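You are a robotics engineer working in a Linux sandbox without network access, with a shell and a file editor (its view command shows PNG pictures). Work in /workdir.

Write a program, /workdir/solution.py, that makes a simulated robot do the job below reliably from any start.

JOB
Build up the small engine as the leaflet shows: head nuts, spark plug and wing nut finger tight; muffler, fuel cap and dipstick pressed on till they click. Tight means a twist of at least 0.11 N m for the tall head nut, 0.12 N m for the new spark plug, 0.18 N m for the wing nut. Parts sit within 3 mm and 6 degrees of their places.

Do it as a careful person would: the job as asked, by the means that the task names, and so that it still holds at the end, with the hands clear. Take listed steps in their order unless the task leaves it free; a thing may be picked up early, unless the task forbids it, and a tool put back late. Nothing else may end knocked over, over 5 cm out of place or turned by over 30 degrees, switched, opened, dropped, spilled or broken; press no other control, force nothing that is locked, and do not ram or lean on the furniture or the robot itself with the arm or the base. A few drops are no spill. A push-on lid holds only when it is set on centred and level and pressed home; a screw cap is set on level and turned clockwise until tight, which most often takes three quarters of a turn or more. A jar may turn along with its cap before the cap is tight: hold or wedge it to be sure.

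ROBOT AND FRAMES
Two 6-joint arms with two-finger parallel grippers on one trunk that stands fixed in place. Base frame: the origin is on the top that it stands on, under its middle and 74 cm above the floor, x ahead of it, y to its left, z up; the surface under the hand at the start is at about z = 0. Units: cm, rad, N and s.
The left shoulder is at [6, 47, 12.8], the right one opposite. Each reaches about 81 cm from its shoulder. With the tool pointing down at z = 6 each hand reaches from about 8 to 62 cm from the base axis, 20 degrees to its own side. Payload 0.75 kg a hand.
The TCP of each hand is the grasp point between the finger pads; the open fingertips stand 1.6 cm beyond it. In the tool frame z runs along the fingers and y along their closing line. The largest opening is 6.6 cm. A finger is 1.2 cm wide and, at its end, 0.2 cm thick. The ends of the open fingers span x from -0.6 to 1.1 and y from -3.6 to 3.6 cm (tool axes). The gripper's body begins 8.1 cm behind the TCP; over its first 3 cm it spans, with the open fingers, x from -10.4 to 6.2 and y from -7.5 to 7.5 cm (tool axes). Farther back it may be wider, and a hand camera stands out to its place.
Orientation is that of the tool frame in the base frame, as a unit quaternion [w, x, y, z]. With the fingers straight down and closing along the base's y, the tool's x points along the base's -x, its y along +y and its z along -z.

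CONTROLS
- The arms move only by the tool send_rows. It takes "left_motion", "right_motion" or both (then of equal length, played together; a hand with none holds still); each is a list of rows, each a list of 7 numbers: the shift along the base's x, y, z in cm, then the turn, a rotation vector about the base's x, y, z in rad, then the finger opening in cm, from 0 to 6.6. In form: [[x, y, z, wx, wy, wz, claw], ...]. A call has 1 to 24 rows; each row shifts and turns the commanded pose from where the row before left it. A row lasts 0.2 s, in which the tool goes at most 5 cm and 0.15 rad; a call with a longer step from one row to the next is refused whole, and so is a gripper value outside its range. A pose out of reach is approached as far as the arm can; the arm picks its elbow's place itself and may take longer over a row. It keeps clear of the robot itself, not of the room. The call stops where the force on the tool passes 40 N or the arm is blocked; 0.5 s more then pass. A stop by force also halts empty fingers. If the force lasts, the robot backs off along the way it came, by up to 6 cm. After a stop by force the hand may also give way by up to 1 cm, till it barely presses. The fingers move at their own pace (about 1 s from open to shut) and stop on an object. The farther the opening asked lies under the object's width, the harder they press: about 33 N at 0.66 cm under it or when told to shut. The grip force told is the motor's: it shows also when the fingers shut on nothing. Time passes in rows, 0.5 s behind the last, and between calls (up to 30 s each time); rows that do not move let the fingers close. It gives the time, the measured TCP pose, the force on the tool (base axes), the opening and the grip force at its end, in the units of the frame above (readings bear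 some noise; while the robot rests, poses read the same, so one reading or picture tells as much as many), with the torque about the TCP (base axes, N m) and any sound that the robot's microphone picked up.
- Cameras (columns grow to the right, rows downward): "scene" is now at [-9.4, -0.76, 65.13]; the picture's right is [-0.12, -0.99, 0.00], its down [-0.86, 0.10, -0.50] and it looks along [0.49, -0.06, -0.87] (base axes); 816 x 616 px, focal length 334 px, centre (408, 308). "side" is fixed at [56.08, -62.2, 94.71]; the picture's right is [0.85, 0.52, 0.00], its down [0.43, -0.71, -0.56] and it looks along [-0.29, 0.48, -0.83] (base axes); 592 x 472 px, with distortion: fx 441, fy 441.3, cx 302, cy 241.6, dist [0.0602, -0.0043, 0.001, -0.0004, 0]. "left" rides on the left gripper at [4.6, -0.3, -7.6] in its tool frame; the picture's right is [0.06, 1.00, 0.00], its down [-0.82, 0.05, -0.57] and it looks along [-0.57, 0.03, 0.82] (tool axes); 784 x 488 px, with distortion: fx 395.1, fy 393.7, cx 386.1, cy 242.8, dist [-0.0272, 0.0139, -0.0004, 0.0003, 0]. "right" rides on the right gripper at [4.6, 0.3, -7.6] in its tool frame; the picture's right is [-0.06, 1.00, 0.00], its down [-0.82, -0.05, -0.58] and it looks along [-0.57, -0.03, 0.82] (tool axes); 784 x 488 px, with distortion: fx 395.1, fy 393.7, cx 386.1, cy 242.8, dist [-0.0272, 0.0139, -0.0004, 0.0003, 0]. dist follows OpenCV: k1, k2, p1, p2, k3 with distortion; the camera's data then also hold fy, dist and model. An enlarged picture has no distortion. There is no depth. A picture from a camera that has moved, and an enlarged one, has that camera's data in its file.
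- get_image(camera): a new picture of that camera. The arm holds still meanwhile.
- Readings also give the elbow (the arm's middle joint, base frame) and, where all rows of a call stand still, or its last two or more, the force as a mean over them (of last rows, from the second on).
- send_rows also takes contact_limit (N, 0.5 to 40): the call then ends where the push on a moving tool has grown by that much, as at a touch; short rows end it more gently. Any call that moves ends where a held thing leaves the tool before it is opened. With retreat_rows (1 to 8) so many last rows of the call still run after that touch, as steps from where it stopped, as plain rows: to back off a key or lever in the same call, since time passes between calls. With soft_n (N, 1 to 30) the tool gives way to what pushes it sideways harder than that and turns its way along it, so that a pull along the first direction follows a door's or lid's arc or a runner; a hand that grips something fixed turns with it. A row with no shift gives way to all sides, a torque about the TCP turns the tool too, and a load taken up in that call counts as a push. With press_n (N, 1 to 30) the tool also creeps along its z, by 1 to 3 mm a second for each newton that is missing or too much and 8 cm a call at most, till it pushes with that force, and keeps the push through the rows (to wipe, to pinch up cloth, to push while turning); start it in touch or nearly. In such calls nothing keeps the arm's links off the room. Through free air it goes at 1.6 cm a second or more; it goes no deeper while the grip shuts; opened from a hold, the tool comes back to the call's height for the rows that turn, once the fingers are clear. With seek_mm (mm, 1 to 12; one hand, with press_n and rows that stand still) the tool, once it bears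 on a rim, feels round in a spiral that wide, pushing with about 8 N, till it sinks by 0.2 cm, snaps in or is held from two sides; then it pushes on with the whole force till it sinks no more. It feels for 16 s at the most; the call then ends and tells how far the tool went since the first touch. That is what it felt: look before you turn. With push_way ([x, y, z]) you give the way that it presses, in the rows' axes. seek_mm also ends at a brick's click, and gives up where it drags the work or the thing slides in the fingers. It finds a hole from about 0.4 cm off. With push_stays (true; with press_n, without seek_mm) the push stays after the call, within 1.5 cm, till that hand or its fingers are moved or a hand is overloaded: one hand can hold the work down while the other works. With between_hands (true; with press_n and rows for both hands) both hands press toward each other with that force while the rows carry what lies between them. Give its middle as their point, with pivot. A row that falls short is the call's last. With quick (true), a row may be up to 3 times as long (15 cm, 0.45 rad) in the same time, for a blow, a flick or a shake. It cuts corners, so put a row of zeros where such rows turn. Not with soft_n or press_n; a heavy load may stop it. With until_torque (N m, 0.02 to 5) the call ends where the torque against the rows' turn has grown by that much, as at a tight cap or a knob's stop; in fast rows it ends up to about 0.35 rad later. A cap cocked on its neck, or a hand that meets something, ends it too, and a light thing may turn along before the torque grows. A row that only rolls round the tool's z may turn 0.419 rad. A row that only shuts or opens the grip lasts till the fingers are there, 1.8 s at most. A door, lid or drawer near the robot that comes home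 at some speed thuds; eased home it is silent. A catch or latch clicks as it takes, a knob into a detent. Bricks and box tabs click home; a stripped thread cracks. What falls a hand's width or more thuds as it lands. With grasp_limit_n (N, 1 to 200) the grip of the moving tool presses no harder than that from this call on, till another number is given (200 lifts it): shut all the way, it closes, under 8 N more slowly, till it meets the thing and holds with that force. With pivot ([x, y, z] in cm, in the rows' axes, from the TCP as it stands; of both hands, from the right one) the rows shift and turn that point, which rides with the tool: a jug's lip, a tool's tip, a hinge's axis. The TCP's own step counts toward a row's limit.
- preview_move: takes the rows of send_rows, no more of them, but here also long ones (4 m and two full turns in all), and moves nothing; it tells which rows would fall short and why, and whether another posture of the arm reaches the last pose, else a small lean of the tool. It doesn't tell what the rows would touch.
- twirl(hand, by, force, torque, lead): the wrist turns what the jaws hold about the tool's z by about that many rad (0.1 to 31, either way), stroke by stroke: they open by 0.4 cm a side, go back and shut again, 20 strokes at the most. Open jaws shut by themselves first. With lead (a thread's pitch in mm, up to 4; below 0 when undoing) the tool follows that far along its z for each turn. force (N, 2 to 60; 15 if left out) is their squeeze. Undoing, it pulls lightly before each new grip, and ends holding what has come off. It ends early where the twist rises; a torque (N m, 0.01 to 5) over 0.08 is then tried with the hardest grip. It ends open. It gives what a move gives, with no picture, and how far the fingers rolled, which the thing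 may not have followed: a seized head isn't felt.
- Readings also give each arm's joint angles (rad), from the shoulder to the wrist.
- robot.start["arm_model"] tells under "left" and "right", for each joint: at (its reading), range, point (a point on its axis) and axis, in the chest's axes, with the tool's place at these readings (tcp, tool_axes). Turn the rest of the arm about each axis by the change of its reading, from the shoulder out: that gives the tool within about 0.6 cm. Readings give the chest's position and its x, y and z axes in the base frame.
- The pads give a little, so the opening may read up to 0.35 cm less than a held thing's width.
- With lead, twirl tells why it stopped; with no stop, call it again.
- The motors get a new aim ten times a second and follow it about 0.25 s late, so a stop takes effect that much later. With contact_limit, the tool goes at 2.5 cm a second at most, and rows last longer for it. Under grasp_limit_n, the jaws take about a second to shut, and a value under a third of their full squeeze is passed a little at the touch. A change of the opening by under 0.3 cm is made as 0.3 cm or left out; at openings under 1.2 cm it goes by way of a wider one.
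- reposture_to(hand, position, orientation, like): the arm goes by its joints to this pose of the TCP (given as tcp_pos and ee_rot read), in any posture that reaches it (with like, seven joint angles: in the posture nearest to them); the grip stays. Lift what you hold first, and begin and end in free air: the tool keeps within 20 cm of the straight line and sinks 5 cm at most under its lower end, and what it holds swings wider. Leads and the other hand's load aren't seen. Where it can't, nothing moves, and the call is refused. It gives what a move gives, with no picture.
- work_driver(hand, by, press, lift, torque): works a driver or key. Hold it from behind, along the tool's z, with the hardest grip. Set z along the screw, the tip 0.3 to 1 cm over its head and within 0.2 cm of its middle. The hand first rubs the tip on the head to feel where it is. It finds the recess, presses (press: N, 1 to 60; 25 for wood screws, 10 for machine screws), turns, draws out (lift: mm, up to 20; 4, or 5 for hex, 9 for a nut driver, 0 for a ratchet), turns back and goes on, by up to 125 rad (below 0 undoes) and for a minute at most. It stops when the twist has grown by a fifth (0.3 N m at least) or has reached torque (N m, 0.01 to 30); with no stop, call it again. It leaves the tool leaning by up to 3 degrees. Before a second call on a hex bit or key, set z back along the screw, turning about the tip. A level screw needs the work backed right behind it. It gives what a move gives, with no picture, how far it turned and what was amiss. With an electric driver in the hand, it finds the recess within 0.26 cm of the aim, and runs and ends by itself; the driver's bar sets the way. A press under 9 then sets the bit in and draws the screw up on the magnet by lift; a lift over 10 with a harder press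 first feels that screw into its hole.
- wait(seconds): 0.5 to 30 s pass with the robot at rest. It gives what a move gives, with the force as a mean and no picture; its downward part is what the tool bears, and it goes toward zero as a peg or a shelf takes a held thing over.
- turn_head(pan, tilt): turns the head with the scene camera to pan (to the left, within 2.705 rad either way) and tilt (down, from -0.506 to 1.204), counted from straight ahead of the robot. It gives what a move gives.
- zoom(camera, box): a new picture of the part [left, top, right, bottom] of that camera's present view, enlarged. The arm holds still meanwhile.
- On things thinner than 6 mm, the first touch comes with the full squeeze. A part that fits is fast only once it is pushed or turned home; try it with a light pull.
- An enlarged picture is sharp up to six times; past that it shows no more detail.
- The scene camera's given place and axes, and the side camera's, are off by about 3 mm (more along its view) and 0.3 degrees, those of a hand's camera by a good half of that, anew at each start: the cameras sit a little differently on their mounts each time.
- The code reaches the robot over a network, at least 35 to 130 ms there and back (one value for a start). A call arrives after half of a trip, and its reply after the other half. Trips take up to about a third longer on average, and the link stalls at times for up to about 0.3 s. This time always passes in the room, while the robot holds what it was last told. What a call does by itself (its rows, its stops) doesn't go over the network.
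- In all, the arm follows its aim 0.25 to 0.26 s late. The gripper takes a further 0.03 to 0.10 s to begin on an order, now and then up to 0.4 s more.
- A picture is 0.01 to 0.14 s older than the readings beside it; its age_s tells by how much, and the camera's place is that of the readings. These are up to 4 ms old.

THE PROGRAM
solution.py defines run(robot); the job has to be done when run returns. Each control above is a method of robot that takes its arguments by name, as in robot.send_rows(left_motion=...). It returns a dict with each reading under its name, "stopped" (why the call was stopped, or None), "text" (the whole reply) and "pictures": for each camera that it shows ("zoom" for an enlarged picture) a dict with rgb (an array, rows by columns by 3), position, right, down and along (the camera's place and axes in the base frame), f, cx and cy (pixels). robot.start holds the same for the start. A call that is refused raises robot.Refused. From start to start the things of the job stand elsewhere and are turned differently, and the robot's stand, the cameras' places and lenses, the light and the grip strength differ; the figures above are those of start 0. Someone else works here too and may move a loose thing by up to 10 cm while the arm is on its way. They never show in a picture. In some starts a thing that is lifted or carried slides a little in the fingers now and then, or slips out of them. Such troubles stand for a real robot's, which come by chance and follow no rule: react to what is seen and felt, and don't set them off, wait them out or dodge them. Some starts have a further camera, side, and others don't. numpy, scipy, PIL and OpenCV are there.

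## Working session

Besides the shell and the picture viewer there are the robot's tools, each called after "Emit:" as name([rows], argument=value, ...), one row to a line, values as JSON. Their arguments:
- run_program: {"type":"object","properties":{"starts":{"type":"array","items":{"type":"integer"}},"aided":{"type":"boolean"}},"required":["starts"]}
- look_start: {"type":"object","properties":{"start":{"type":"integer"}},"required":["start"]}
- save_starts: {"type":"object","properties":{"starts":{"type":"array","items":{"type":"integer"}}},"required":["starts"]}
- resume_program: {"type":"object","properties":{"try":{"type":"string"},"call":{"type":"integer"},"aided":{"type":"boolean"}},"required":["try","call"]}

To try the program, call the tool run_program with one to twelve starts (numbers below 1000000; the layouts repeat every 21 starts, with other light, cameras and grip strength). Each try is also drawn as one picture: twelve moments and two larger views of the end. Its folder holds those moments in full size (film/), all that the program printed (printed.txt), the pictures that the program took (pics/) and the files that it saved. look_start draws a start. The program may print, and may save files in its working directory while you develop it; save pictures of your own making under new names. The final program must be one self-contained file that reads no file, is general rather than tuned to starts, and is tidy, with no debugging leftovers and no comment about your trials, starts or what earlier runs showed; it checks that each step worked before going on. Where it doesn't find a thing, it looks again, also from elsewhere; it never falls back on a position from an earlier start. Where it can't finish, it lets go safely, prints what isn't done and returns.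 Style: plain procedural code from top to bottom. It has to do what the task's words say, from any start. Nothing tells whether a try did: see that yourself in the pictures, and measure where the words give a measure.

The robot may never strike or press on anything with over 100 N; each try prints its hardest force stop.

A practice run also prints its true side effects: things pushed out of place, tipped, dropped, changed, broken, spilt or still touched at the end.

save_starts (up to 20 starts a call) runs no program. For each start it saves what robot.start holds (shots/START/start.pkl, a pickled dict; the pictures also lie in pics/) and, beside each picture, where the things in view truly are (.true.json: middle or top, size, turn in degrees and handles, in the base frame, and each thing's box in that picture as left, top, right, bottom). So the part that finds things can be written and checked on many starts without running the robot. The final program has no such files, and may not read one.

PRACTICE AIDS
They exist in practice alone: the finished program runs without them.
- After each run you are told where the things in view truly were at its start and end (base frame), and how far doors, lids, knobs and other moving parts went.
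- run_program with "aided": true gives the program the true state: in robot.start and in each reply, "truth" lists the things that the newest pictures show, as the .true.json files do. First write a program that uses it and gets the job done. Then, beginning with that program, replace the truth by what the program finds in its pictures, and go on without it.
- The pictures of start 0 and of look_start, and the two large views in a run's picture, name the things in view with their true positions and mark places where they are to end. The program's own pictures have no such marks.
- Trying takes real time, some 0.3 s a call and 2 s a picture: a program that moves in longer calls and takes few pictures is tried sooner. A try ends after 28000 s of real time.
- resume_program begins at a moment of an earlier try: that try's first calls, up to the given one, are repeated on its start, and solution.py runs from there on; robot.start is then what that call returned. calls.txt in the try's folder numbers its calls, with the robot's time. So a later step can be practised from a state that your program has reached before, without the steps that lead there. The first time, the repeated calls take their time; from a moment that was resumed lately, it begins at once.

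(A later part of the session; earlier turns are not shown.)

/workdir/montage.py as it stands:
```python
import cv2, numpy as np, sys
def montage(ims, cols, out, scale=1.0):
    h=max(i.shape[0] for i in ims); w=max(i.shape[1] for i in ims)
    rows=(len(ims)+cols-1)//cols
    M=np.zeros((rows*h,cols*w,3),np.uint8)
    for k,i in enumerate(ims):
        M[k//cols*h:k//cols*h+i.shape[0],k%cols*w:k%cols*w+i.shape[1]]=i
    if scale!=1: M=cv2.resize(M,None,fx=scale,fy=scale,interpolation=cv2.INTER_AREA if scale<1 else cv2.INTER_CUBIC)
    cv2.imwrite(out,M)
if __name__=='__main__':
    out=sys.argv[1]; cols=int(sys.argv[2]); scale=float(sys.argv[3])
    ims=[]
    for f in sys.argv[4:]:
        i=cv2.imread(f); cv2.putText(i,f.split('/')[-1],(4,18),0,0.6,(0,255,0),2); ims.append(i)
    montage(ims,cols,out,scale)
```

```bash
cd /workdir; cat src/i_grasps.py src/j_start.py
```

```text
# ---------------------------------------------------------------- choosing grasps

SPINS = pose(rotation=spins(2, np.arange(24) * 15 * DEG))
LEANS = np.arange(-180, 180, 7.5) * DEG


def gripping(hold, lean=0.0, flip=0):
    """The tool's pose in the part's frame for a grip, leaning from the part's axis."""
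    square = turn(np.cross((0, 1, 0), hold.closing) * 90 * DEG)
    return backed(pose(hold.at, square @ about_z(np.pi * flip) @ about_y(np.pi - lean)), hold.depth)


@lru_cache(None)
def grasps_of(name):
    """The ways to hold a part, each with the tool's pose in the part's frame."""
    grasps = []
    for hold in KINDS[name].grips:
        hulls = [hull_planes(piece, 0) for piece in hand_pieces(hold.width)]
        endwise = hold.closing is UP
        for lean, flip in product(LEANS[::12] if endwise and KINDS[name].folds != 2 else LEANS, range(1 + (KINDS[name].folds == 1 or endwise))):
            tool = gripping(hold, lean, flip)
            points = place(inverse(tool), shape_of(name).creases[:, :3])
            if all((points @ planes[:, :3].T + planes[:, 3]).max(1).min() > -0.13 for planes in hulls):
                grasps.append(SimpleNamespace(**vars(hold), tool=tool, lean=lean))
    return grasps


def alike(name, frame, any_spin=False):
    """The poses of a part that come to the same thing."""
    folds = KINDS[name].folds
    return frame @ SPINS[::24 if folds == 1 else 12 if folds == 2 and not any_spin else 1]


def posture_cost(joints):
    """Grows where the arm is stretched, folded, twisted or near a limit."""
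    q = np.moveaxis(joints, -1, 0)
    cost = 8 * (0.8 - q[2]).clip(0) ** 2 + 4 * (q[2] - 2.6).clip(0) ** 2 + 3 * (0.7 - q[4]).clip(0) ** 2 + \
        0.12 * q[3] ** 2 + 0.03 * q[5] ** 2 + 10 * (np.abs(q[5]) - 2.7).clip(0) ** 2
    return np.where(in_range(joints), cost, np.inf)


def visit_costs(hand, tools):
    """The cost of the postures for each series of poses (series, poses, 4, 4), and those postures."""
    joints = backward(hand, tools)
    smooth = np.abs(np.diff(joints, axis=1)).max((1, 2), initial=0) < 1.0
    return np.where(smooth, posture_cost(joints).max(1), np.inf), joints


def with_room(hand, costs, joints, opening, obstacles, least=0.06):
    """Adds the cost of tight places to those costs."""
    costs, possible = costs.copy(), np.isfinite(costs)
    if possible.any():
        room = arm_room(hand, joints[possible].reshape(-1, 6), opening, obstacles).reshape(possible.sum(), -1).min(1)
        costs[possible] += np.where(room > least, 0.25 / (room.clip(0) + 0.15), np.inf)
    return costs


def open_width(grasp):
    return min(grasp.width + (0.4 if grasp.sink else 0.9), 6.6)


def goals_on_engine(name, seat):
    """The poses at which a part may be let go over its seat, with their costs and the height of the way down."""
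    kind = KINDS[name]
    frames = [alike(name, shifted(world.engine @ seat, UP * height), True) for height in kind.let_go]
    heights = np.repeat(kind.let_go, len(frames[0]))
    return SimpleNamespace(frames=np.vstack(frames), costs=np.abs(heights - heights[0]), rises=kind.entry + 1.5 - heights, heights=heights,
                           dearest=DEAR)


def lift_of(part):
    """How far a part has to go straight up to come free."""
    foot = part.frame[:3, 3]
    if part.seated:
        return 1.5 + max(part.seat[2, 3] + KINDS[part.name].entry - foot[2], 0)
    if 'rack' in world.furniture and distance_to(bulk_of('rack'), place(inverse(world.furniture['rack']), foot + UP * 0.5)) < 0:
        return 1.2 + RACK_TOP - foot[2]
    return 1.5


def pick_options(part, hand, grasp):
    tools = alike(part.name, part.frame) @ grasp.tool
    tools = tools[(tools[:, 2, 2] < -0.45) & (np.abs(tools[:, 2, 1]) < 0.45)]
    costs, joints = visit_costs(hand, np.stack([backed(tools, 5.5), backed(tools, 2), tools, shifted(tools, UP * lift_of(part))], 1))
    costs += grasp.cost + 1.5 * (tools[:, 2, 2] + 1) + 6 * tools[:, 2, 1] ** 2
    for failed in part.failed:
        costs += 1.0 * (norm(tools[:, :3, 2] - failed[:3, 2], axis=1) + norm(np.cross(tools[:, :3, 1], failed[:3, 1]), axis=1) < 0.4)
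    return SimpleNamespace(tools=tools, costs=costs, joints=joints)


def put_options(goals, hand, grip):
    tools = goals.frames @ grip
    index = np.nonzero((tools[:, 2, 2] < 0.15) & (np.abs(tools[:, 2, 1]) < 0.45))[0]
    tools, rises = tools[index], goals.rises[index, None] * UP
    costs, joints = visit_costs(hand, np.stack([shifted(tools, rises), shifted(tools, rises / 2), tools, backed(tools, 2.5)], 1))
    return SimpleNamespace(tools=tools, costs=costs + goals.costs[index] + 1.5 * (tools[:, 2, 2] + 1), joints=joints, index=index)


def plan_move(part, goals, hands=HANDS):
    """The best grasp to take a part from where it is to one of some goals."""
    obstacles, options = things([part]), []
    for hand, grasp in product(hands, grasps_of(part.name)):
        picks = pick_options(part, hand, grasp)
        if np.isfinite(picks.costs).any() and grasp.cost < goals.dearest:
            puts = put_options(goals, hand, grasp.tool)
            options.append((picks.costs.min() + puts.costs.min(initial=np.inf), hand, grasp, picks, puts))
    best = SimpleNamespace(cost=np.inf)
    for bound, hand, grasp, picks, puts in sorted(options, key=lambda option: option[0]):
        if bound + 0.3 >= best.cost:
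            break
        pick_costs = with_room(hand, picks.costs, picks.joints, open_width(grasp), obstacles)
        if pick_costs.min() + puts.costs.min() < best.cost:
            put_costs = with_room(hand, puts.costs, puts.joints, min(grasp.width + KINDS[part.name].spread, 6.6), obstacles)
            if pick_costs.min() + put_costs.min() < best.cost:
                best = SimpleNamespace(cost=pick_costs.min() + put_costs.min(), hand=hand, grasp=grasp,
                                       pick=picks.tools[pick_costs.argmin()], put=puts.tools[put_costs.argmin()],
                                       goal=puts.index[put_costs.argmin()])
    return best


def resting_pose(name, spot, lean, yaw):
    """A part on the table with its middle over a spot, its top leaning by so many degrees towards yaw."""
    shape, rotation = shape_of(name), about_z(yaw) @ about_y(lean * DEG) @ about_z(90 * DEG)
    low = (shape.creases[:, :3] @ rotation[2]).min()
    return pose((*(spot - (rotation @ shape.middle)[:2]), -low), rotation)


def free_spots(part):
    """For each arm a roomy spot in easy reach, and one between the arms."""
    spots = np.mgrid[10:46:1.5, -48:48.1:1.5].reshape(2, -1).T
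    around = np.vstack([polygon(radius, 12) for radius in (0.1, 2.5, 5)])
    balls = np.dstack([spots[:, None] + around, np.ones((len(spots), len(around)))])
    obstacles = things([part])
    room = np.minimum(room_around(balls, 0.0, obstacles, False), room_around(balls + UP * 8, 0.0, obstacles, False))
    reach = np.array([norm(spots - SHOULDER[hand][:2], axis=1) for hand in HANDS])
    merits = [room.clip(max=3) - 0.01 * (reach[k] - 38) ** 2 - 0.03 * norm(spots - part.frame[:2, 3], axis=1) for k in (0, 1)]
    return [spots[merit.argmax()] for merit in merits + [room.clip(max=3) - 0.01 * (reach.max(0) - 38) ** 2]]


def goals_on_table(part, goals):
    """Poses on the table from which the part could well be taken to its goals."""
    frames, costs = [], []
    for spot in free_spots(part):
        yaw = heading(SHOULDER[HANDS[int(spot[1] < 0)]][:2] - spot)
        for lean in set(KINDS[part.name].rests) - {180}:
            for swing in [0] if lean == 0 and KINDS[part.name].folds != 1 else [0, -50, 50] if lean else range(0, 360, 60):
                frame = resting_pose(part.name, spot, lean, yaw + swing * DEG)
                if part_room(part.name, frame[None], things([part]), False)[0] > 1:
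                    stand_in = SimpleNamespace(**{**vars(part), 'frame': frame, 'failed': []})
                    real, part.frame = part.frame, None
                    cost = plan_move(stand_in, goals).cost
                    part.frame = real
                    frames += list(alike(part.name, shifted(frame, UP * 0.1), lean == 0))
                    costs += [cost] * (len(frames) - len(costs))
    return SimpleNamespace(frames=np.reshape(frames, (-1, 4, 4)), costs=np.array(costs), rises=np.full(len(costs), 3.0),
                           dearest=np.inf)


# ---------------------------------------------------------------- getting to know the engine and the arms

def begin(robot):
    world.robot, world.reading = robot, robot.start
    world.errors, world.sightings = np.zeros(len(ERROR_SPREADS)), []
    world.furniture, world.parts, world.ruled_out = {}, [], []
    world.lenses = {hand: make_view(robot.start['pictures'][hand]) for hand in HANDS}
    world.arms = {hand: SimpleNamespace(aim=None, bias=np.zeros(6), opening=6.6, mount=inverse(read_tool(hand)) @ world.lenses[hand].frame)
                  for hand in HANDS}
    world.engine = pose((30, 0, 0))
    for hand in HANDS:
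        retake(hand)
        if not play(hand, rows_along(hand, [joints_now(hand), raised(hand, REST_POSTURE, 6), REST_POSTURE])):
            raise Trouble('the arm was held up')


def find_engine():
    for pan in (0.0, 0.25, -0.25):
        ask('turn_head', pan=pan, tilt=0.98)
        view = world.lenses['scene'] = look('scene')
        starts = [pose((32, 40 * pan, 0), about_z(yaw)) for yaw in np.arange(-24, 25, 8) * DEG]
        result = search(shape_of('engine'), starts, [view], freedom((32, 40 * pan, 10), [6, 6, 0.2], [0.003, 0.003, 0.1]), 14, 5, 1200)
        if result.score > 0.4:
            world.errors[:4] = *result.frame[:2, 3], 0, heading(result.frame[:3, 0])
            world.engine = engine_pose(world.errors)
            if sight_engine(look('scene', place(world.engine, UP * 12), 15), 1.0) is not None:
                return
    raise Trouble('the engine is not to be seen')


def viewing_pose(hand, point, distance, swing, lean, roll):
    """The tool's pose that shows a point above the fingertips; swing and roll count from the arm's own side."""
    side = heading(point - SHOULDER[hand])
    rotation = about_z(side + swing) @ about_y(np.pi - lean) @ about_z(roll)
    return pose(point, rotation) @ pose((1.5 + 0.12 * distance, 0, -distance))


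def calibrate_arm(hand):
    """Looks at the engine from several sides, which shows how far the arm's readings are off."""
    take_over(hand)
    side, sighted = 1 if hand == 'left' else -1, 0
    for distance, swing, lean, roll in ((14, 0, 30, 0), (11, 45, 35, -20), (9, 0, 12, 75), (9, -40, 45, 20), (9, 0, 15, -70),
                                        (12, 20, 55, 0), (16, -20, 25, 30)):
        joints = backward(hand, viewing_pose(hand, place(world.engine, UP * DECK), distance, *np.array([swing * side, lean, roll * side]) * DEG))
        if sighted < 5 and in_range(joints):
            travel(hand, joints)
            sighted += sight_engine(look(hand), (6, 3, 1.5, 1, 0.8)[sighted]) is not None
    if sighted < 3:
        raise Trouble(f'the {hand} hand does not see the engine')
```

```bash
cd /workdir; cat src/k_handling.py
```

```text
# ---------------------------------------------------------------- seeing a part from close by

FINE = [0.2, 0.15, 0.1, 0.07, 0.05, 0.04]


def new_part(name, frame):
    return SimpleNamespace(name=name, frame=frame, hand=None, in_hand=None, failed=[], seat=None, seated=False)


def lose(part, why):
    world.parts = [other for other in world.parts if other is not part]
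    raise Trouble(f'the {part.name} {why}')


def middle_of(name, frame):
    return place(frame, shape_of(name).middle)


def twins(name, frame):
    """A pose, and for a hexagon also the one that is turned on by half a face."""
    return list(frame @ SPINS[:3 if KINDS[name].folds == 6 else 1:2])


def resting_freedom(name, frame, reach, height=0.15):
    spin = min(0.3 * reach, 0.2) if name not in KINDS or KINDS[name].folds or tilt(frame) > 0.5 else 0.0
    return freedom(middle_of(name, frame), [reach, reach, height], [0.012, 0.012, spin])


def sight_part(part, start, views, reach):
    """Fits a part that stands about in some views, the newest first; tells whether it is there."""
    hide_behind(views, [part])
    result = search(shape_of(part.name), twins(part.name, start), views, resting_freedom(part.name, start, reach * 0.6), reach)
    if result.score > 0.4 and result.count > 20:
        part.frame = result.frame
        return True
    return False


def sight_held(part, views, fresh=False):
    """Fits a part in the fingers. It likely sits as before, but for what the closing fingers did to it."""
    hide_behind(views, [part])
    tool, shape = tool_now(part.hand), shape_of(part.name)
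    before, pivot, axes = tool @ part.in_hand, place(tool, UP * 1.1), tool[:3, :3]
    free = freedom(pivot, [0.06, 0.08, 0.06], [0.04, 0.03, 0.04], axes) if fresh else \
        freedom(pivot, [0.03, 0.02, 0.03], [0.005, 0.012, 0.005], axes)
    result = max((fit(shape, start, views, free, FINE[0 if fresh else 3:]) for start in twins(part.name, before)[:1 + fresh]),
                 key=lambda found: found.score)
    starts = [start for angle in (0, -0.1, 0.1, -0.2, 0.2, -0.3, 0.3) for start in twins(part.name, turned(before, axes[:, 1] * angle, pivot))]
    slid = search(shape, starts, views, freedom(pivot, [0.3, 0.08, 0.3], [0.04, 0.1, 0.04], axes), 1.0)
    if slid.score > result.score + 0.08:
        result = slid
    if result.score < 0.3 or result.count < 15 or width_now(part.hand) < 0.2:
        raise Trouble(f'the {part.name} is not in the hand')
    part.in_hand = inverse(tool) @ result.frame


def seat_in_view(part, view):
    """The part's seat as a view of the engine shows it."""
    engine = sight_engine(view)
    return (world.engine if engine is None else engine) @ part.seat


def sight_seated(part, view, highest):
    """Fits a part on or above its seat; gives its height, or None if it isn't there."""
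    kind, shape = KINDS[part.name], shape_of(part.name)
    seat = unspun(part.name, seat_in_view(part, view), part.frame)
    hide_behind([view], [part])
    turns = np.arange(6 if kind.folds == 6 else 1) * 10 * DEG
    play = 0.12 if part.name in ('element', 'strainer') else 0.04
    free = freedom(middle_of(part.name, seat), [play, play, 0.4], [0.015, 0.015, 0.15 if kind.folds > 1 else 0.01])
    starts = [shifted(seat, UP * height) @ pose(rotation=about_z(angle)) for height in np.arange(0, highest + 0.3, 0.4) for angle in turns]
    result = search(shape, starts, [view], free, 0.3, 4)
    if result.score < 0.35 or result.count < 15:
        return None
    part.frame = result.frame
    return place(inverse(seat), result.frame[:3, 3])[2]


# ---------------------------------------------------------------- taking and putting

NUDGES = [(0, 0), (0, 0), (0.11, 0), (-0.11, 0), (0.22, 0), (-0.22, 0), (0, 0.11), (0, -0.11)]


def unspun(name, target, frame):
    """The target, turned about its axis as the frame is, if the part's spin makes no difference."""
    if KINDS[name].folds == 1:
        return target
    rotation = (inverse(target) @ frame)[:3, :3]
    return target @ pose(rotation=about_z(np.arctan2(rotation[1, 0] - rotation[0, 1], rotation[0, 0] + rotation[1, 1])))


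def carried_along(name, before, after):
    """The least motion that takes a part from one pose to another."""
    return (after if KINDS[name].folds == 2 else unspun(name, after, before)) @ inverse(before)


def tool_for(part, target, like):
    """The tool's pose, nearest to another one, that brings the held part to a target."""
    return unspun(part.name, target, like @ part.in_hand) @ inverse(part.in_hand)


def take(part, plan):
    """Picks a part up; if it lies so that the plan no longer serves, tells so and leaves it."""
    hand, grasp, arm, start = plan.hand, plan.grasp, world.arms[plan.hand], part.frame
    take_over(hand)
    arm.opening = min(open_width(grasp) + 1.0, 6.6)
    travel(hand, backward(hand, backed(plan.pick, 5.5)))
    views = []
    for back in (2.8, 0):
        views.insert(0, look(hand))
        if not sight_part(part, start, views, 1.5):
            world.ruled_out.append((part.name, middle_of(part.name, start)))
            lose(part, 'is not where it was')
        pick = carried_along(part.name, start, part.frame) @ plan.pick
        if back and arm_room(hand, backward(hand, line(backed(pick, 4), pick, 4)), open_width(grasp), things([part])).min() < -0.05:
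            return False
        arm.opening = open_width(grasp)
        glide(hand, backed(pick, back), 0.8)
        settle(hand, backed(pick, back), 0.06 if grasp.sink else 0.1, UP * TIP)
    part.failed.append(pick)
    if grasp.sink:
        set_fingers(hand, 0, grasp_limit_n=3)
        glide(hand, backed(pick, -grasp.sink), 0.15, False)
    set_fingers(hand, 0, grasp_limit_n=KINDS[part.name].squeeze)
    tool, lift = tool_now(hand), lift_of(part)
    part.hand, part.in_hand, part.seated = hand, inverse(tool) @ part.frame, False
    part.in_hand[1, 3] -= place(part.in_hand, grasp.at)[1]
    glide(hand, shifted(tool, UP * lift), 0.5, False)
    sight_held(part, [look(hand)], True)
    return True


def height_over(part, seat):
    return place(inverse(seat), (tool_now(part.hand) @ part.in_hand)[:3, 3])[2]


def lower_into(part, put, lowest):
    """Brings the held part over its seat and down to a height above it; where it catches, tries again close by."""
    hand, kind = part.hand, KINDS[part.name]
    travel(hand, backward(hand, tool_for(part, shifted(world.engine @ part.seat, UP * (kind.entry + 1.5)), put)))
    for attempt, nudge in enumerate(NUDGES):
        for above in (0.8, 0.25)[attempt > 0:]:
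            views = [look(hand)] + [look('scene', place(world.engine, part.seat[:3, 3] + UP * kind.entry), 6) for _ in range(attempt > 0)]
            seat = [seat_in_view(part, view) for view in views[::-1]][-1]
            sight_held(part, views, attempt == 1)
            ahead = unit((seat[:3, 3] - views[0].frame[:3, 3]) * [1, 1, 0])
            target = shifted(seat, nudge[0] * ahead + nudge[1] * np.cross(UP, ahead))
            settle(hand, tool_for(part, shifted(target, UP * (kind.entry + above)), put), 0.04 + 0.1 * above, part.in_hand[:3, 3])
        for height in sorted({max(kind.entry - 0.7, lowest), lowest}, reverse=True):
            glide(hand, tool_for(part, shifted(target, UP * height), put), 0.25, False)
            if height_over(part, seat) > max(height, kind.stop) + min(0.35, (kind.entry - kind.stop) / 2):
                break
        else:
            return shifted(seat, UP * kind.stop)
        glide(hand, tool_for(part, shifted(target, UP * (kind.entry + 0.8)), put), 0.5, False)
    raise Trouble(f'the {part.name} does not go in')


def let_go(part, frame):
    hand = part.hand
    frame = unspun(part.name, frame, tool_now(hand) @ part.in_hand)
    set_fingers(hand, width_now(hand) + 0.3 + KINDS[part.name].spread)
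    part.hand, part.frame, part.failed = None, frame, []
    glide(hand, backed(tool_now(hand), 3.5), 0.7)


def put_down(part, put, target):
    """Sets the held part on the table."""
    hand = part.hand
    travel(hand, backward(hand, tool_for(part, shifted(target, UP * 3), put)))
    glide(hand, tool_for(part, shifted(target, UP * 0.5), put), 0.6)
    glide(hand, tool_for(part, shifted(target, -UP * 0.15), put), 0.2, False)
    let_go(part, shifted(target, -UP * 0.1))


def bring(part):
    """Takes a part, by way of the table if it lies awkwardly, and sets it on its seat; gives the hand that did it."""
    for _ in range(6):
        goals = goals_on_engine(part.name, part.seat)
        plan = plan_move(part, goals)
        if plan.cost > 4.5:
            table = goals_on_table(part, goals)
            first = plan_move(part, table)
            if first.cost + 1 < plan.cost:
                if take(part, first):
                    put_down(part, first.put, table.frames[first.goal])
                continue
        if np.isfinite(plan.cost) and take(part, plan):
            frame, part.seated = lower_into(part, plan.put, goals.heights[plan.goal]), True
            let_go(part, frame)
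            return plan.hand
    raise Trouble(f'there is no way to take the {part.name}')


# ---------------------------------------------------------------- screwing and pressing

def twist_now(hand):
    """The torque against a clockwise turn, the wrist's friction included."""
    return -np.dot(world.reading[hand + '_wrist_torque'], tool_now(hand)[:3, 2])


def roll(hand, angle, opening, joints=None, **limits):
    """Sets the fingers and turns the last joint alone, the others resting at some angles; tells if it got through."""
    arm, count = world.arms[hand], int(abs(angle) / 0.41) + 1
    rows = [[0.0] * 6 + [opening]] * (opening != arm.opening)
    if joints is not None:
        aim = np.r_[aim_for(hand, joints)[:5], arm.aim[5]]
        rows += [row for row, _ in rows_through(hand, [aim], opening)]
        arm.aim = aim
    rows += [[0.0] * 3 + (forward(hand, arm.aim)[:3, 2] * angle / count).tolist() + [opening]] * count
    arm.aim, arm.opening = arm.aim + angle * np.eye(6)[5], opening
    if ask('send_rows', **{hand + '_motion': rows}, **limits)['stopped']:
        retake(hand)
        return False
    return True


def from_above(part, hold, opening, lean_cost, sweep):
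    """The hand and the pose for a grip along a part's axis, leaning no more than the reach asks."""
    point, options = place(part.frame, hold.at), []
    for hand, lean in product(HANDS, np.array([0, 2, 3, 4, 5, 6.5, 10, 15, 22]) * DEG):
        axis = np.cross(UP, unit((SHOULDER[hand] - point) * [1, 1, 0]))
        tools = np.array([turned(frame @ gripping(hold), axis * lean, point) for frame in part.frame @ SPINS[::24 // (KINDS[part.name].folds or 8)]])
        costs, joints = visit_costs(hand, tools[:, None])
        room = arm_room(hand, joints[:, 0], opening, things([part]))
        costs += lean_cost * lean + np.where((room.min() if sweep else room) > 0, 0, 10) + 0.1 * np.abs(joints[:, 0, 5] + sweep)
        options.append((costs.min(), hand, tools[costs.argmin()]))
    cost, hand, tool = min(options, key=lambda option: option[0])
    if cost > 10:
        raise Trouble(f'the {part.name} is out of reach')
    return hand, tool


def hover_over(part, hand, tool):
    """Goes to just above a pose at a part on its seat and looks; gives the corrected pose and the part's height."""
    start, kind = part.frame, KINDS[part.name]
    take_over(hand)
    joints = backward(hand, tool)
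    travel(hand, raised(hand, joints, 3))
    height = sight_seated(part, look(hand), kind.entry)
    if height is None:
        lose(part, 'is not on its place')
    spin = heading((inverse(start) @ part.frame)[:3, 0]) * bool(kind.folds)
    spin = wrapped(spin, 2 * np.pi / (kind.folds or 1))
    return shifted(tool, part.frame[:3, 3] - start[:3, 3]) @ pose(rotation=about_z(-spin)), height


def wrist_friction(hand):
    opening, twists = world.arms[hand].opening, []
    for angle in (0.15, -0.15):
        roll(hand, angle, opening, grasp_limit_n=200)
        twists.append(twist_now(hand))
    return np.clip((twists[0] - twists[1]) / 2, 0.07, 0.2)


def screw_down(part):
    """Turns a part down its thread until it is tight: in long strokes at first, then feeling the twist step by step."""
    kind = KINDS[part.name]
    thread, face, lead = kind.thread, 2 * np.pi / kind.folds, kind.thread.pitch / (2 * np.pi)
    opening, end = thread.hold.width + 0.75, (face * (5.4 // face) + thread.play) / 2
    hand, tool = from_above(part, thread.hold, opening, 25, end)
    arm = world.arms[hand]
    arm.opening = opening
    tool, first = hover_over(part, hand, tool)
    glide(hand, backed(tool, 1.2), 0.6)
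    settle(hand, tool, 0.07, UP)
    friction, twist, wary, play = wrist_friction(hand), 0.0, 0, thread.play
    height = kind.stop if first > kind.stop - 0.25 else first
    while twist < thread.twist and height > -0.4:
        joints = backward(hand, shifted(tool, UP * (max(height, 0) - first)))
        if arm.aim[5] > end - 0.05 and twist < 0.1 or arm.aim[5] > 2.9:
            roll(hand, -face * ((arm.aim[5] + end + 0.1 - thread.play) // face) - thread.play, opening, joints)
            settle(hand, forward(hand, np.r_[joints[:5], joints_now(hand)[5]]), 0.2, UP)
            play = thread.play
        before, free = joints_now(hand)[5], min(end - arm.aim[5], (height - 0.08) / lead + play)
        rest = joints if arm.opening == opening else None
        if free > 0.5 and wary <= 0 and twist < 0.1:
            wary = 0 if roll(hand, free, thread.shut, rest, until_torque=0.16) else 2
        else:
            roll(hand, 0.08 if twist > 0.1 or wary == 2 else 0.3, thread.shut, rest)
            wary -= 1
        done = max(joints_now(hand)[5] - before, 0.05)
        twist, height, play = twist_now(hand) - friction, height - max(done - play, 0) * lead, max(play - done, 0)
        if width_now(hand) < 1.0:
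            twist, height = 0.0, -1.0
    roll(hand, -thread.play / 2, opening + 0.3)
    glide(hand, forward(hand, raised(hand, joints_now(hand), 3)), 0.7)
    if twist < thread.twist:
        raise Trouble(f'the {part.name} does not get tight')
    return hand


def press_home(part):
    """Pushes a part down with the shut fingers, harder and harder, until it clicks or is down."""
    hand, tool = from_above(part, grip(KINDS[part.name].top, 0, TIP), 0.0, 3, 0)
    world.arms[hand].opening = 2.0
    tool, height = hover_over(part, hand, tool)
    set_fingers(hand, 0, grasp_limit_n=200)
    settle(hand, shifted(tool, UP * 0.3), 0.1, UP * TIP)
    for force in (10, 17, 24, 30):
        reply = ask('send_rows', **{hand + '_motion': [[0.0] * 7] * 10}, press_n=force, push_way=[0, 0, -1])
        if reply.get('heard') or reply['stopped'] or tool_now(hand)[2, 3] < tool[2, 3] - height - 0.1:
            break
    retake(hand)
    world.arms[hand].opening = 2.0
    travel(hand, raised(hand, joints_now(hand), 3.5))
    return hand
```

```bash
cd /workdir; cat src/l_survey.py src/m_job.py; cat harness.py dev.py solution.py lg
```

```text
# ---------------------------------------------------------------- finding the things on the table

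CELL = 0.2


def steep_pixels(view):
    image = level_image(view, 0)
    return np.uint8(norm(np.dstack([cv2.Sobel(image, -1, 1, 0), cv2.Sobel(image, -1, 0, 1)]), axis=-1) > 0.6)


def table_corners(view):
    """The near right and the far left corner of the top in reach; its sides show as long straight edges."""
    x, y = np.mgrid[-1:75:0.5, -70:70:0.5]
    grid = np.dstack([x, y, 0 * x])
    seen = unhidden(hide_behind([view])[0], grid.reshape(-1, 3), 0.5).reshape(x.shape)
    steep = seen * sample(cv2.dilate(steep_pixels(view), np.ones((3, 3))), project(view, grid))
    xs, ys = (values[steep.sum(axis) > 0.7 * seen.sum(axis).clip(40)] for values, axis in ((x[:, 0], 1), (y[0], 0)))
    return np.array([[-1, ys[ys < -40].max(initial=-70) + 0.5], [xs[xs > 55].min(initial=75) - 0.5, ys[ys > 40].min(initial=70) - 0.5]])


def on_table(view, pixels):
    lens = [[view.focal[0], 0, view.centre[0]], [0, view.focal[1], view.centre[1]], [0, 0, 1]]
    rays = cv2.undistortPoints(pixels[:, None].astype(float), np.array(lens), view.dist)[:, 0]
    rays = np.c_[rays, np.ones(len(rays))] @ view.frame[:3, :3].T
    return view.frame[:3, 3] + rays * (view.frame[2, 3] / np.maximum(-rays[:, 2:], 1e-3))


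def blobs_in(view):
    """Clusters of sharp edges that no known thing accounts for, each as points on the table."""
    low, high = world.table
    points = on_table(view, np.vstack([np.argwhere(steep_pixels(view))[:, ::-1], (0, 0)]))[:, :2]
    cells = np.unique(((points[((points > low) & (points < high)).all(1)] - low) / CELL).astype(int), axis=0)
    points = np.c_[low + (cells + 0.5) * CELL, np.zeros(len(cells))]
    seen = unhidden(hide_behind([view])[0], points, 0.5)
    marks = np.zeros(((high - low) / CELL + 1).astype(int), np.uint8)
    marks[tuple(cells[seen].T)] = 1
    labels = cv2.connectedComponents(cv2.dilate(marks, np.ones((4, 4))))[1][tuple(cells.T)] * seen
    blobs = [points[labels == label] for label in np.unique(labels[seen])]
    return sorted((blob for blob in blobs if len(blob) > 7), key=lambda blob: -len(blob))


def circle_round(blob):
    centre = (blob.min(0) + blob.max(0)) / 2
    return centre, norm(blob - centre, axis=1).max()


def resting_poses(name, view, point):
    """The ways in which a thing could rest so that its middle is seen at a point of the table."""
    shape, eye, poses = shape_of(name), view.frame[:3, 3], []
    folds, rests = (KINDS[name].folds, KINDS[name].rests) if name in KINDS else (2, [0])
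    for lean in rests:
        period = 2 * np.pi if lean % 180 else 2 * np.pi / folds if folds else 0.01
        for yaw in period * spread(period * shape.size, 0.45, 1, 48):
            frame = shifted(resting_pose(name, np.zeros(2), lean, yaw), UP * STAND_TOP * (name == 'gasket'))
            poses.append(shifted(frame, (point + (eye - point) * middle_of(name, frame)[2] / eye[2]) * [1, 1, 0]))
    return poses


def tint_match(name, frame, view):
    """How well a thing's colour against the table's is that of its kind, from 0 to 1."""
    shape, colours = shape_of(name), []
    inside = np.argwhere(shape.grid < 0) * shape.step + shape.low
    around = middle_of(name, frame) * [1, 1, 0] + np.c_[polygon(shape.size + 2.5, 60), np.zeros(60)]
    for points in (place(frame, inside[::1 + len(inside) // 300]), around):
        points = points[unhidden(view, points) | (np.arange(len(points)) == 0)]
        colours.append(np.median(sample(level_image(view, 1), project(view, points) / 2), 0))
    (red, green, blue), (bright, ruddy) = colours[0] - colours[1], TINTS[name]
    return np.exp(-0.5 * (((red + green + blue) / 3 - bright) / 0.45) ** 2 -
                  0.5 * ((red - (green + blue) / 2 - ruddy) / (0.15 + 0.25 * ruddy)) ** 2)


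def missing():
    names = [name for name, _ in things()]
    return [name for name in TINTS if names.count(name) < (len(KINDS[name].seats) if name in KINDS else 1)]


def look_in_rack(rack, view):
    """Finds the parts that stand in the rack's holes."""
    for name in sorted(set(missing()) & set(RACK_FEET)):
        hide_behind([view])
        starts = [rack @ pose((0, hole, RACK_FEET[name])) for hole in RACK_HOLES]
        result = max((search(shape_of(name), twins(name, start), [view], resting_freedom(name, start, 0.3), 0.5) for start in starts),
                     key=lambda found: found.score)
        if result.score > 0.4:
            world.parts.append(new_part(name, result.frame))


def identify(blob, view):
    """Fits the missing things to a blob and notes the one that matches, if any."""
    (point, radius), eye, best = circle_round(blob), view.frame[:3, 3], (0.38, None, None)
    for name in missing():
        shape = shape_of(name)
        if 0.3 < shape.size / radius < 2.2 and not any(name == other and norm((spot - point)[:2]) < 3 for other, spot in world.ruled_out):
            starts, reach = resting_poses(name, view, point), max(abs(radius - shape.size), 1.0) + 0.3
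            result = search(shape, starts, [view], resting_freedom(name, starts[-1], reach, 0.04), reach, 3, 500)
            if result.score > 0.42 and result.count > 0.6 * len(own_edges(shape, result.frame, eye, 500)):
                covered = hidden_by_shape(bulk_of(name), result.frame, blob, eye, 0.3).mean()
                best = max(best, (result.score * covered ** 0.5 * tint_match(name, result.frame, view), name, result.frame), key=lambda option: option[0])
    _, name, frame = best
    if name == 'rack':
        world.furniture['rack'] = frame
        look_in_rack(frame, view)
    elif name:
        world.parts.append(new_part(name, frame))
    if name == 'gasket':
        world.furniture['stand'] = shifted(frame, -UP * STAND_TOP)
    return name is not None


def find_with(camera):
    """Looks for what is missing; gives the view and the middles of the blobs that stay unexplained."""
    whole, unexplained = look(camera), []
    for rough in blobs_in(whole):
        point, radius = circle_round(rough)
        if missing() and unhidden(hide_behind([whole])[0], rough, 0.5).sum() > 7:
            view, found = look(camera, point, max(radius + 3, 7)), True
            while found:
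                found = False
                for blob in blobs_in(view):
                    centre = circle_round(blob)[0]
                    if not found and norm(blob - point, axis=1).min() < radius + 0.5 and all(norm(centre - spot) > 0.7 for spot in unexplained):
                        found = identify(blob, view)
                        unexplained += [centre] * (not found and len(blob) > 30)
    return hide_behind([whole])[0], unexplained


def well_shown(view, spots, farthest):
    pixels = project(view, spots)
    shown = (np.abs(pixels / view.size - 0.5) < 0.43).all(1) & (norm(spots - view.frame[:3, 3], axis=1) < farthest)
    shown[shown] = unhidden(view, spots[shown] + UP * 0.8, 1.2)
    return shown


def best_lookout(spots, weights):
    """The hand and the posture that show most of some spots on the table."""
    best, order = (0, None, None), np.searchsorted(np.cumsum(weights), spread(12, 1) * weights.sum())
    for hand, target, swing, lean in product(HANDS, spots[np.unique(order)], (-0.7, 0, 0.7), (0.15, 0.6)):
        joints = backward(hand, viewing_pose(hand, target, 20, swing, lean, 0))
        if posture_cost(joints) < 1 and path_room(hand, joints[None])[0] > 2:
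            view = lens_view(hand, forward(hand, joints) @ world.arms[hand].mount)
            gain = weights @ well_shown(hide_behind([hide_behind_robot(view, hand, {hand: joints})])[0], spots, 45)
            best = max(best, (gain, hand, joints), key=lambda option: option[0])
    return best[1:]


def find_leaflet():
    """The leaflet stands in the arms' way, and its pictures aren't to be taken for parts."""
    view, results = hide_behind([look('scene')])[0], []
    for y in range(-45, 46, 15):
        starts = [pose((50, y, 0), about_z(yaw * DEG)) for yaw in range(-20, 21, 5)]
        results.append(search(shape_of('leaflet'), starts, [view], freedom((55, y, 10), [6, 6, 0.1], [0.002, 0.002, 0.1]), 10, 3, 600))
    best = max(results, key=lambda result: result.score * (result.count > 100))
    if best.score > 0.42:
        world.furniture['leaflet'] = best.frame
    world.table = table_corners(view)


def survey():
    """Finds all loose things anew: with the head camera, then with the hands' where that one can't see."""
    world.parts = [part for part in world.parts if part.seated]
    for hand in HANDS:
        park(hand)
    if 'gasket' in missing():
        world.furniture.pop('stand', None)
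    if 'rack' in world.furniture:
        look_in_rack(world.furniture['rack'], look('scene', world.furniture['rack'][:3, 3] + UP * 5, 12))
    (x0, y0), (x1, y1) = world.table
    spots = np.mgrid[x0:x1:1.5, y0:y1:1.5, :1].reshape(3, -1).T
    spots = spots[room_around(spots[:, None] + UP * 0.3, 0.0, things(), False) > 0.7]
    view, unexplained = find_with('scene')
    weights = np.where(well_shown(view, spots, 130), 0.02, 1.0)
    for spot in unexplained:
        weights[norm(spots - spot, axis=1) < 2] = 4
    for _ in range(10):
        hand, joints = best_lookout(spots, weights) if missing() else (None, None)
        if hand is None:
            break
        take_over(hand)
        world.arms[hand].opening = 6.6
        travel(hand, joints)
        weights[well_shown(find_with(hand)[0], spots, 45)] *= 0.1


# ---------------------------------------------------------------- the job

def look_at_seat(part):
    """Brings a hand's camera to a part's seat; gives the hand."""
    point, options = middle_of(part.name, world.engine @ part.seat), []
    for hand, swing, lean in product(HANDS, (-0.5, 0, 0.5), (0.15, 0.4)):
        joints = backward(hand, viewing_pose(hand, point, 8, swing, lean, 0))
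        options.append((posture_cost(joints) + 0.01 * norm(point - SHOULDER[hand]) + 10 * (path_room(hand, joints[None])[0] < 1), hand, joints))
    _, hand, joints = min(options, key=lambda option: option[0])
    take_over(hand)
    world.arms[hand].opening = 6.6
    travel(hand, joints)
    return hand


def height_on_seat(part, hand):
    """How high a part stands over its place, as the hand sees it from where it is or from a better place."""
    kind = KINDS[part.name]
    height = sight_seated(part, look(hand), kind.entry)
    if height is None:
        height = sight_seated(part, look(look_at_seat(part)), kind.entry)
    if height is None:
        lose(part, 'is not on its place')
    return height


def part_for(name, seat):
    """The part that is on this seat already, else the handiest loose one; one that is nowhere may have fallen into place."""
    for searched in (False, True):
        parts = [part for part in world.parts if part.name == name and (part.seat is seat or not part.seated)]
        for part in parts:
            part.seat = seat
        if len(parts) > 1:
            return min(parts, key=lambda part: -1 if part.seated else plan_move(part, goals_on_engine(name, seat)).cost)
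        if parts:
            return parts[0]
        if not searched:
            survey()
    part = new_part(name, world.engine @ seat)
    part.seat, part.seated = seat, True
    world.parts.append(part)
    height_on_seat(part, look_at_seat(part))
    return part


def fit_on(name, seat):
    """Sets a part on its seat, fastens it and checks that it is down."""
    kind, part = KINDS[name], part_for(name, seat)
    height = height_on_seat(part, look_at_seat(part) if part.seated else bring(part))
    if height > kind.stop + 0.35 and not kind.top:
        height = height_on_seat(part, bring(part))
    if kind.thread:
        height = height_on_seat(part, screw_down(part))
    if kind.top and height > 0.2:
        height = height_on_seat(part, press_home(part))
    if height > 0.25:
        raise Trouble(f'the {name} stands too high')


def set_aside(part):
    """Sets a held part on a free spot of the table."""
    table = goals_on_table(part, goals_on_engine(part.name, part.seat))
    table.costs = table.costs.clip(max=10)
    puts = put_options(table, part.hand, inverse(part.in_hand))
    costs = with_room(part.hand, puts.costs, puts.joints, width_now(part.hand) + 1, things([part]))
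    if np.isfinite(costs).any():
        put_down(part, puts.tools[costs.argmin()], table.frames[puts.index[costs.argmin()]])
    else:
        put_down(part, part.failed[-1], part.frame)


def clear_hands():
    """Empties the hands safely and takes them out of the way."""
    for hand in HANDS:
        part = held_by(hand)
        if part and width_now(hand) > 0.2:
            set_aside(part)
        elif part:
            world.parts = [other for other in world.parts if other is not part]
        if world.arms[hand].opening < width_now(hand) + 0.1:
            set_fingers(hand, width_now(hand) + 0.8)
        park(hand)


def persist(action, *arguments):
    """Does a step, starting over with clear hands after any trouble; tells whether it got done."""
    for attempt in range(6):
        try:
            if attempt:
                clear_hands()
            action(*arguments)
            return True
        except (Trouble, world.robot.Refused) as trouble:
            print(f'trouble: {trouble}')
    return False


def get_ready():
    find_engine()
    find_leaflet()
    for hand in HANDS:
        calibrate_arm(hand)
    survey()


def run(robot):
    begin(robot)
    steps = [(name, seat) for name, kind in KINDS.items() for seat in kind.seats]
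    if persist(get_ready):
        while steps and persist(fit_on, *steps[0]):
            steps.pop(0)
    persist(clear_hands)
    print('not done: ' + ', '.join(name for name, _ in steps) if steps else 'the engine is built')
"""Development harness: logs calls, saves overlays and checkpoints. exec'd into dev's globals."""
import os, traceback
class Logged:
    def __init__(s,robot,n=0):
        s.r=robot; s.start=robot.start; s.Refused=robot.Refused; s.n=n; s.truth={}; s.log=[]; s.eat(robot.start); s.verbose=False
    def eat(s,r):
        T=r.get('truth') or []
        if isinstance(T,dict): T=T.get('things',[])
        s.last_truth=T
        for t in T: s.truth[(t['name'],tuple(t['centre']))]=t
    def __getattr__(s,name):
        def call(**k):
            r=getattr(s.r,name)(**k); s.n+=1; s.eat(r)
            s.log.append((s.n,name,k,{a:b for a,b in r.items() if a not in('pictures','truth')}))
            odd=[f'{a}={str(b)[:110]}' for a,b in r.items() if (a=='stopped' and b) or 'reach' in a or 'sound' in a or 'hear' in a]
            if odd: say('   !',name,*odd)
            if s.verbose in k: h=[a[:-7] for a in k if 'motion' in a][0]; say('   .',{a:b for a,b in k.items() if 'motion' not in a},r[h+'_tcp_pos'],r[h+'_ft_force'],brief(r))
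            return r
        return call
KNOWN=('stopped','text','pictures','truth','time_s','chest position','chest axes','head pan, tilt')
def brief(r):
    return ' '.join(f'{a}={b}' for a,b in r.items() if a not in KNOWN and not a.startswith(('left_','right_')) and 'joints allow' not in a)
def say(*a):
    with open('log.txt','a') as f: print(f"[{getattr(world,'robot',None) and world.robot.n}|{world.reading['time_s']:.0f}s]" if hasattr(world,'reading') else '',*a,file=f)
def state(h):
    r=world.reading; return f"w={r[h+'_gripper_width']} g={r[h+'_grasp_force']} F={r[h+'_ft_force']} M={r[h+'_wrist_torque']}"
def checkpoint(tag):
    d={k:v for k,v in vars(world).items() if k!='robot'}
    for v in d['lenses'].values(): v.levels={}; v.things=[]
    pickle.dump(d,open(f'ck_{world.robot.n}.pkl','wb')); say('== checkpoint',tag)
def restore(robot,path):
    vars(world).update(pickle.load(open(path,'rb'))); world.robot=Logged(robot,int(path.split('ck_')[-1][:-4]))
def snap(tag,view,items,point,half,px=420):
    os.makedirs('ov',exist_ok=True); snap.k+=1
    cv2.imwrite(f'ov/{world.robot.n:04d}_{snap.k%100:02d}_{tag.replace(" ","_")}.jpg',draw(view,items,crop=(point,half,px),gain=1.25,label=f'{world.robot.n} {tag}'),[1,88])
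snap.k=0
def keep(tag,**k):
    """Stores a view with its context for work offline."""
    os.makedirs('views',exist_ok=True)
    vs=[SimpleNamespace(**{**vars(v),'levels':{},'things':[],'rgb':cv2.imencode('.jpg',v.rgb,[1,97])[1]}) for v in k.pop('views')]
    pickle.dump(dict(k,views=vs,things=things(),tag=tag),open(f'views/{world.robot.n:04d}_{tag.replace(" ","_")}.pkl','wb'))
def unkeep(f):
    d=pickle.load(open(f,'rb'))
    for v in d['views']: v.rgb=cv2.imdecode(v.rgb,1)
    return d
def wrap(name):
    def deco(f):
        inner=globals()[name]; globals()[name]=lambda *a,**k: f(inner,*a,**k)
    return deco
LAST=SimpleNamespace(result=None,all=[])
def instrument():
    @wrap('fit')
    def _(f,*a,**k): LAST.result=f(*a,**k); LAST.all=LAST.all[-20:]+[LAST.result]; return LAST.result
    @wrap('search')
    def _(f,*a,**k): LAST.result=f(*a,**k); return LAST.result
    @wrap('sight_engine')
    def _(f,view,reach=0.25):
        E=world.engine; F=view.frame; r=f(view,reach); R=LAST.result
        say(f'  engine {view.camera} score {R.score:.2f} n {R.count} off',place(inverse(E)@R.frame,UP*DECK)-UP*DECK,(difference(E,R.frame)[3:]/DEG).round(1),'' if r is None else f'left {place(inverse(world.engine)@r,UP*DECK)-UP*DECK}')
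        if r is None or reach>.5: snap('engine',view,[(shape_of('engine'),view.frame@inverse(F)@R.frame)],place(world.engine,UP*DECK),12,520)
        return r
    @wrap('sight_part')
    def _(f,part,P,views,*a,**k):
        ok=f(part,P,views,*a,**k); R=LAST.result; m=middle_of(part.name,R.frame)
        say(f'  part {part.name} {ok} score {R.score:.2f} n {R.count} off',m-middle_of(part.name,P),(difference(P,unspun(part.name,R.frame,P) if KINDS[part.name].folds!=2 else R.frame)[3:]/DEG).round(1))
        snap(f'see {part.name} {R.score:.2f}',views[0],[(shape_of(part.name),R.frame)],m,shape_of(part.name).size+.6); keep('see '+part.name,views=views,name=part.name,frame=R.frame,start=P); return ok
    @wrap('sight_seated')
    def _(f,part,view,*a,**k):
        P=part.frame; h=f(part,view,*a,**k); R=LAST.result; m=middle_of(part.name,R.frame)
        say(f'  seated {part.name} {h if h is None else round(h,2)} score {R.score:.2f} n {R.count} at',place(inverse(world.engine@part.seat),R.frame[:3,3]),'tilt',round(tilt(R.frame)/DEG,1))
        snap(f'set {part.name} {R.score:.2f}',view,[(shape_of(part.name),R.frame)],m,shape_of(part.name).size+1.2); keep('set '+part.name,views=[view],name=part.name,frame=R.frame,start=P); return h
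    @wrap('sight_held')
    def _(f,part,views,*a,**k):
        P=part.in_hand; LAST.all=[]; T=tool_now(part.hand)
        try: f(part,views,*a,**k)
        finally:
            R=min(LAST.all,key=lambda r:norm(r.frame-T@part.in_hand)); Q=inverse(T)@R.frame; m=middle_of(part.name,R.frame)
            say(f'  held {part.name} score {R.score:.2f} ({LAST.all[0].score:.2f}/{LAST.result.score:.2f}) n {R.count} off',middle_of(part.name,Q)-middle_of(part.name,P),(difference(P,unspun(part.name,Q,P))[3:]/DEG).round(1),f'w={width_now(part.hand)}')
            for v in views: snap(f'held {part.name} {R.score:.2f}',v,[(shape_of(part.name),R.frame)],m,shape_of(part.name).size+.8)
            keep('held '+part.name,views=views,name=part.name,frame=R.frame,tool=T,start=T@P)
    @wrap('roll')
    def _(f,hand,angle,opening,*a,**k):
        q=joints_now(hand)[5]; ok=f(hand,angle,opening,*a,**k)
        if opening<2 and (angle>.4 or twist_now(hand)>.19): say(f'  roll {joints_now(hand)[5]-q:.2f}/{angle:.2f} twist {twist_now(hand):.2f} w={width_now(hand)}',place(inverse(world.engine),place(tool_now(hand),UP)),round(180-tilt(tool_now(hand))/DEG,1))
        return ok
    @wrap('plan_move')
    def _(f,part,*a,**k):
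        b=f(part,*a,**k)
        if any(part is p for p in world.parts): say(f'  plan {part.name} at',part.frame[:3,3].round(1),f'{b.cost:.2f}',*((b.hand,'lean',round(b.grasp.lean/DEG),backward(b.hand,b.pick).round(1),backward(b.hand,b.put).round(1)) if b.cost<1e9 else ()))
        return b
    @wrap('settle')
    def _(f,hand,target,tolerance=0.05,point=(0,0,0)):
        n=world.robot.n; f(hand,target,tolerance,point); now=tool_now(hand)
        say(f'  settle {world.robot.n-n} calls',place(now,point)-place(target,point),round(norm(difference(target,now)[3:])/DEG,2))
    @wrap('height_over')
    def _(f,part,seat):
        r=f(part,seat); say('  over seat',place(inverse(seat),(tool_now(part.hand)@part.in_hand)[:3,3]),state(part.hand)); return r
    @wrap('set_fingers')
    def _(f,hand,*a,**k): f(hand,*a,**k); say('  fingers',a,state(hand))
    @wrap('identify')
    def _(f,blob,view):
        n=len(things()); r=f(blob,view); c,rad=circle_round(blob)
        if view.camera!='scene' and (r or len(blob)>30):
            new=things()[-1] if r else None
            say('  blob',view.camera,c[:2].round(),len(blob),new and new[0]); snap('blob',view,[(shape_of(new[0]),new[1])] if r else [],c,rad+2,240)
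        return r
    @wrap('find_with')
    def _(f,camera):
        r=f(camera); say(' found with',camera,'missing',missing())
        if camera!='scene': keep('survey',views=[r[0]])
        return r
    @wrap('survey')
    def _(f):
        f(); say('survey:',*[f'{p.name}{middle_of(p.name,p.frame)[:2].round().astype(int)}' for p in world.parts if not p.seated]); checkpoint('survey')
    @wrap('fit_on')
    def _(f,name,seat):
        say('STEP',name)
        try: f(name,seat)
        except Exception as e: say('TROUBLE',e,[f'{q.name}:{q.lineno}' for q in traceback.extract_tb(e.__traceback__) if q.name!='_'][1:]); raise
        p=[p for p in world.parts if p.seat is seat and p.seated][0]; truth_of(p); world.count=getattr(world,'count',0)+1; checkpoint('done '+name)
    @wrap('clear_hands')
    def _(f):
        try: f()
        except Exception as e: say('TROUBLE clear',e,[f'{q.name}:{q.lineno}' for q in traceback.extract_tb(e.__traceback__) if q.name!='_'][1:]); raise
    @wrap('press_home')
    def _(f,part):
        world.robot.verbose='press_n'
        try: return f(part)
        finally: world.robot.verbose=False
def steps_from(n,until=19):
    steps=[(name,seat) for name,kind in KINDS.items() for seat in kind.seats]
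    for p in world.parts:
        if p.seat is not None: p.seat=[q for m,q in steps if m==p.name and np.allclose(q[:2,3],p.seat[:2,3])][0]
    for k in range(n,until):
        world.count=k
        if not persist(fit_on,*steps[k]): print('gave up at',steps[k][0]); break
    persist(clear_hands)
def start_number(): return int(os.getcwd().split('start')[-1].split('_')[0])
def guarded(f):
    t=time.time()
    try: f()
    except Exception as e: say(traceback.format_exc()); print(repr(e))
    say('real',round(time.time()-t),'cpu',round(time.process_time())); pickle.dump(world.robot.log,open('log.pkl','wb'))

def sheet(files,out='/workdir/v/a.png',cols=5,px=300):
    montage([cv2.resize(i,(px,px*i.shape[0]//i.shape[1]),interpolation=cv2.INTER_AREA) for i in map(cv2.imread,files)],cols,out)
def check(part,hand):
    m=middle_of(part.name,part.frame)
    for cam in (hand,'scene'):
        v=look(cam) if cam==hand else look('scene',m,6); hide_behind([v],[part]); snap('set '+part.name,v,[(shape_of(part.name),part.frame)],m,shape_of(part.name).size+1.5)
        keep('set '+part.name,views=[v],name=part.name,frame=part.frame)
    truth_of(part,m)
def truth_of(part,m=None):
    m=middle_of(part.name,part.frame) if m is None else m
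    say('  truth',[(np.round(t['centre']-m,2),t['centre'][2],t['yaw'],t['tilt']) for t in world.robot.last_truth if NAMES.get(t['name'])==part.name and norm(m-t['centre'])<6])
import glob, pickle, json, time, sys
def load_src(g, upto='z'):
    for f in sorted(glob.glob('/workdir/src/*.py')):
        if f.split('/')[-1][0]<=upto: exec(compile(open(f).read(),f,'exec'),g)
load_src(globals())
np.set_printoptions(precision=2,suppress=True,linewidth=170)
from montage import montage
from cam import loadcam, loadrun
def draw(view,items,scale=1,crop=None,gain=1.0,label=None):
    """items: (shape,frame[,colour]); crop: (point, half size cm)"""
    im=cv2.convertScaleAbs(view.rgb[:,:,::-1],alpha=gain); o=np.zeros(2)
    if crop is not None:
        c=project(view,np.array(crop[0],float)); r=crop[1]*pixels_per_cm(view,np.array(crop[0],float)); scale=crop[2]/(2*r); o=c-r
        im=cv2.warpAffine(im,np.c_[np.eye(2)*scale,-o*scale],(crop[2],crop[2]),flags=cv2.INTER_CUBIC)
    else: im=cv2.warpAffine(im,np.c_[np.eye(2)*scale,[0,0]],tuple((view.size*scale).astype(int)),flags=cv2.INTER_CUBIC)
    for it in items:
        e=visible_edges(it[0],it[1],view)
        for u in (project(view,place(it[1],e[:,:3]))-o)*scale: cv2.circle(im,(int(u[0]*16),int(u[1]*16)),14,it[2] if len(it)>2 else (0,255,0),-1,cv2.LINE_AA,4)
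    if label: cv2.putText(im,label,(4,18),0,0.55,(255,255,0),2)
    return im
exec(open('/workdir/devtruth.py').read())
exec(open('/workdir/harness.py').read())
import sys; sys.path.insert(0,'/workdir')
exec(open('/workdir/dev.py').read())
job=run
def run(robot):
    instrument()
    guarded(lambda: job(Logged(robot)))
#!/bin/bash
# lg RUN [from] [to]: compact log
awk -F'[][|]' -v a=${2:-37} -v b=${3:-99999} '/^\[/{on=($2>=a&&$2<=b)} on' /workdir/runs/$1/log.txt | grep -v "${SKIP:-engine \|settle \|^    \|^  File}" | sed 's/  */ /g; s/\[ /[/g; s/ \]/]/g; s/array//g; s/score //; s/True //' | cut -c1-${W:-150}
```

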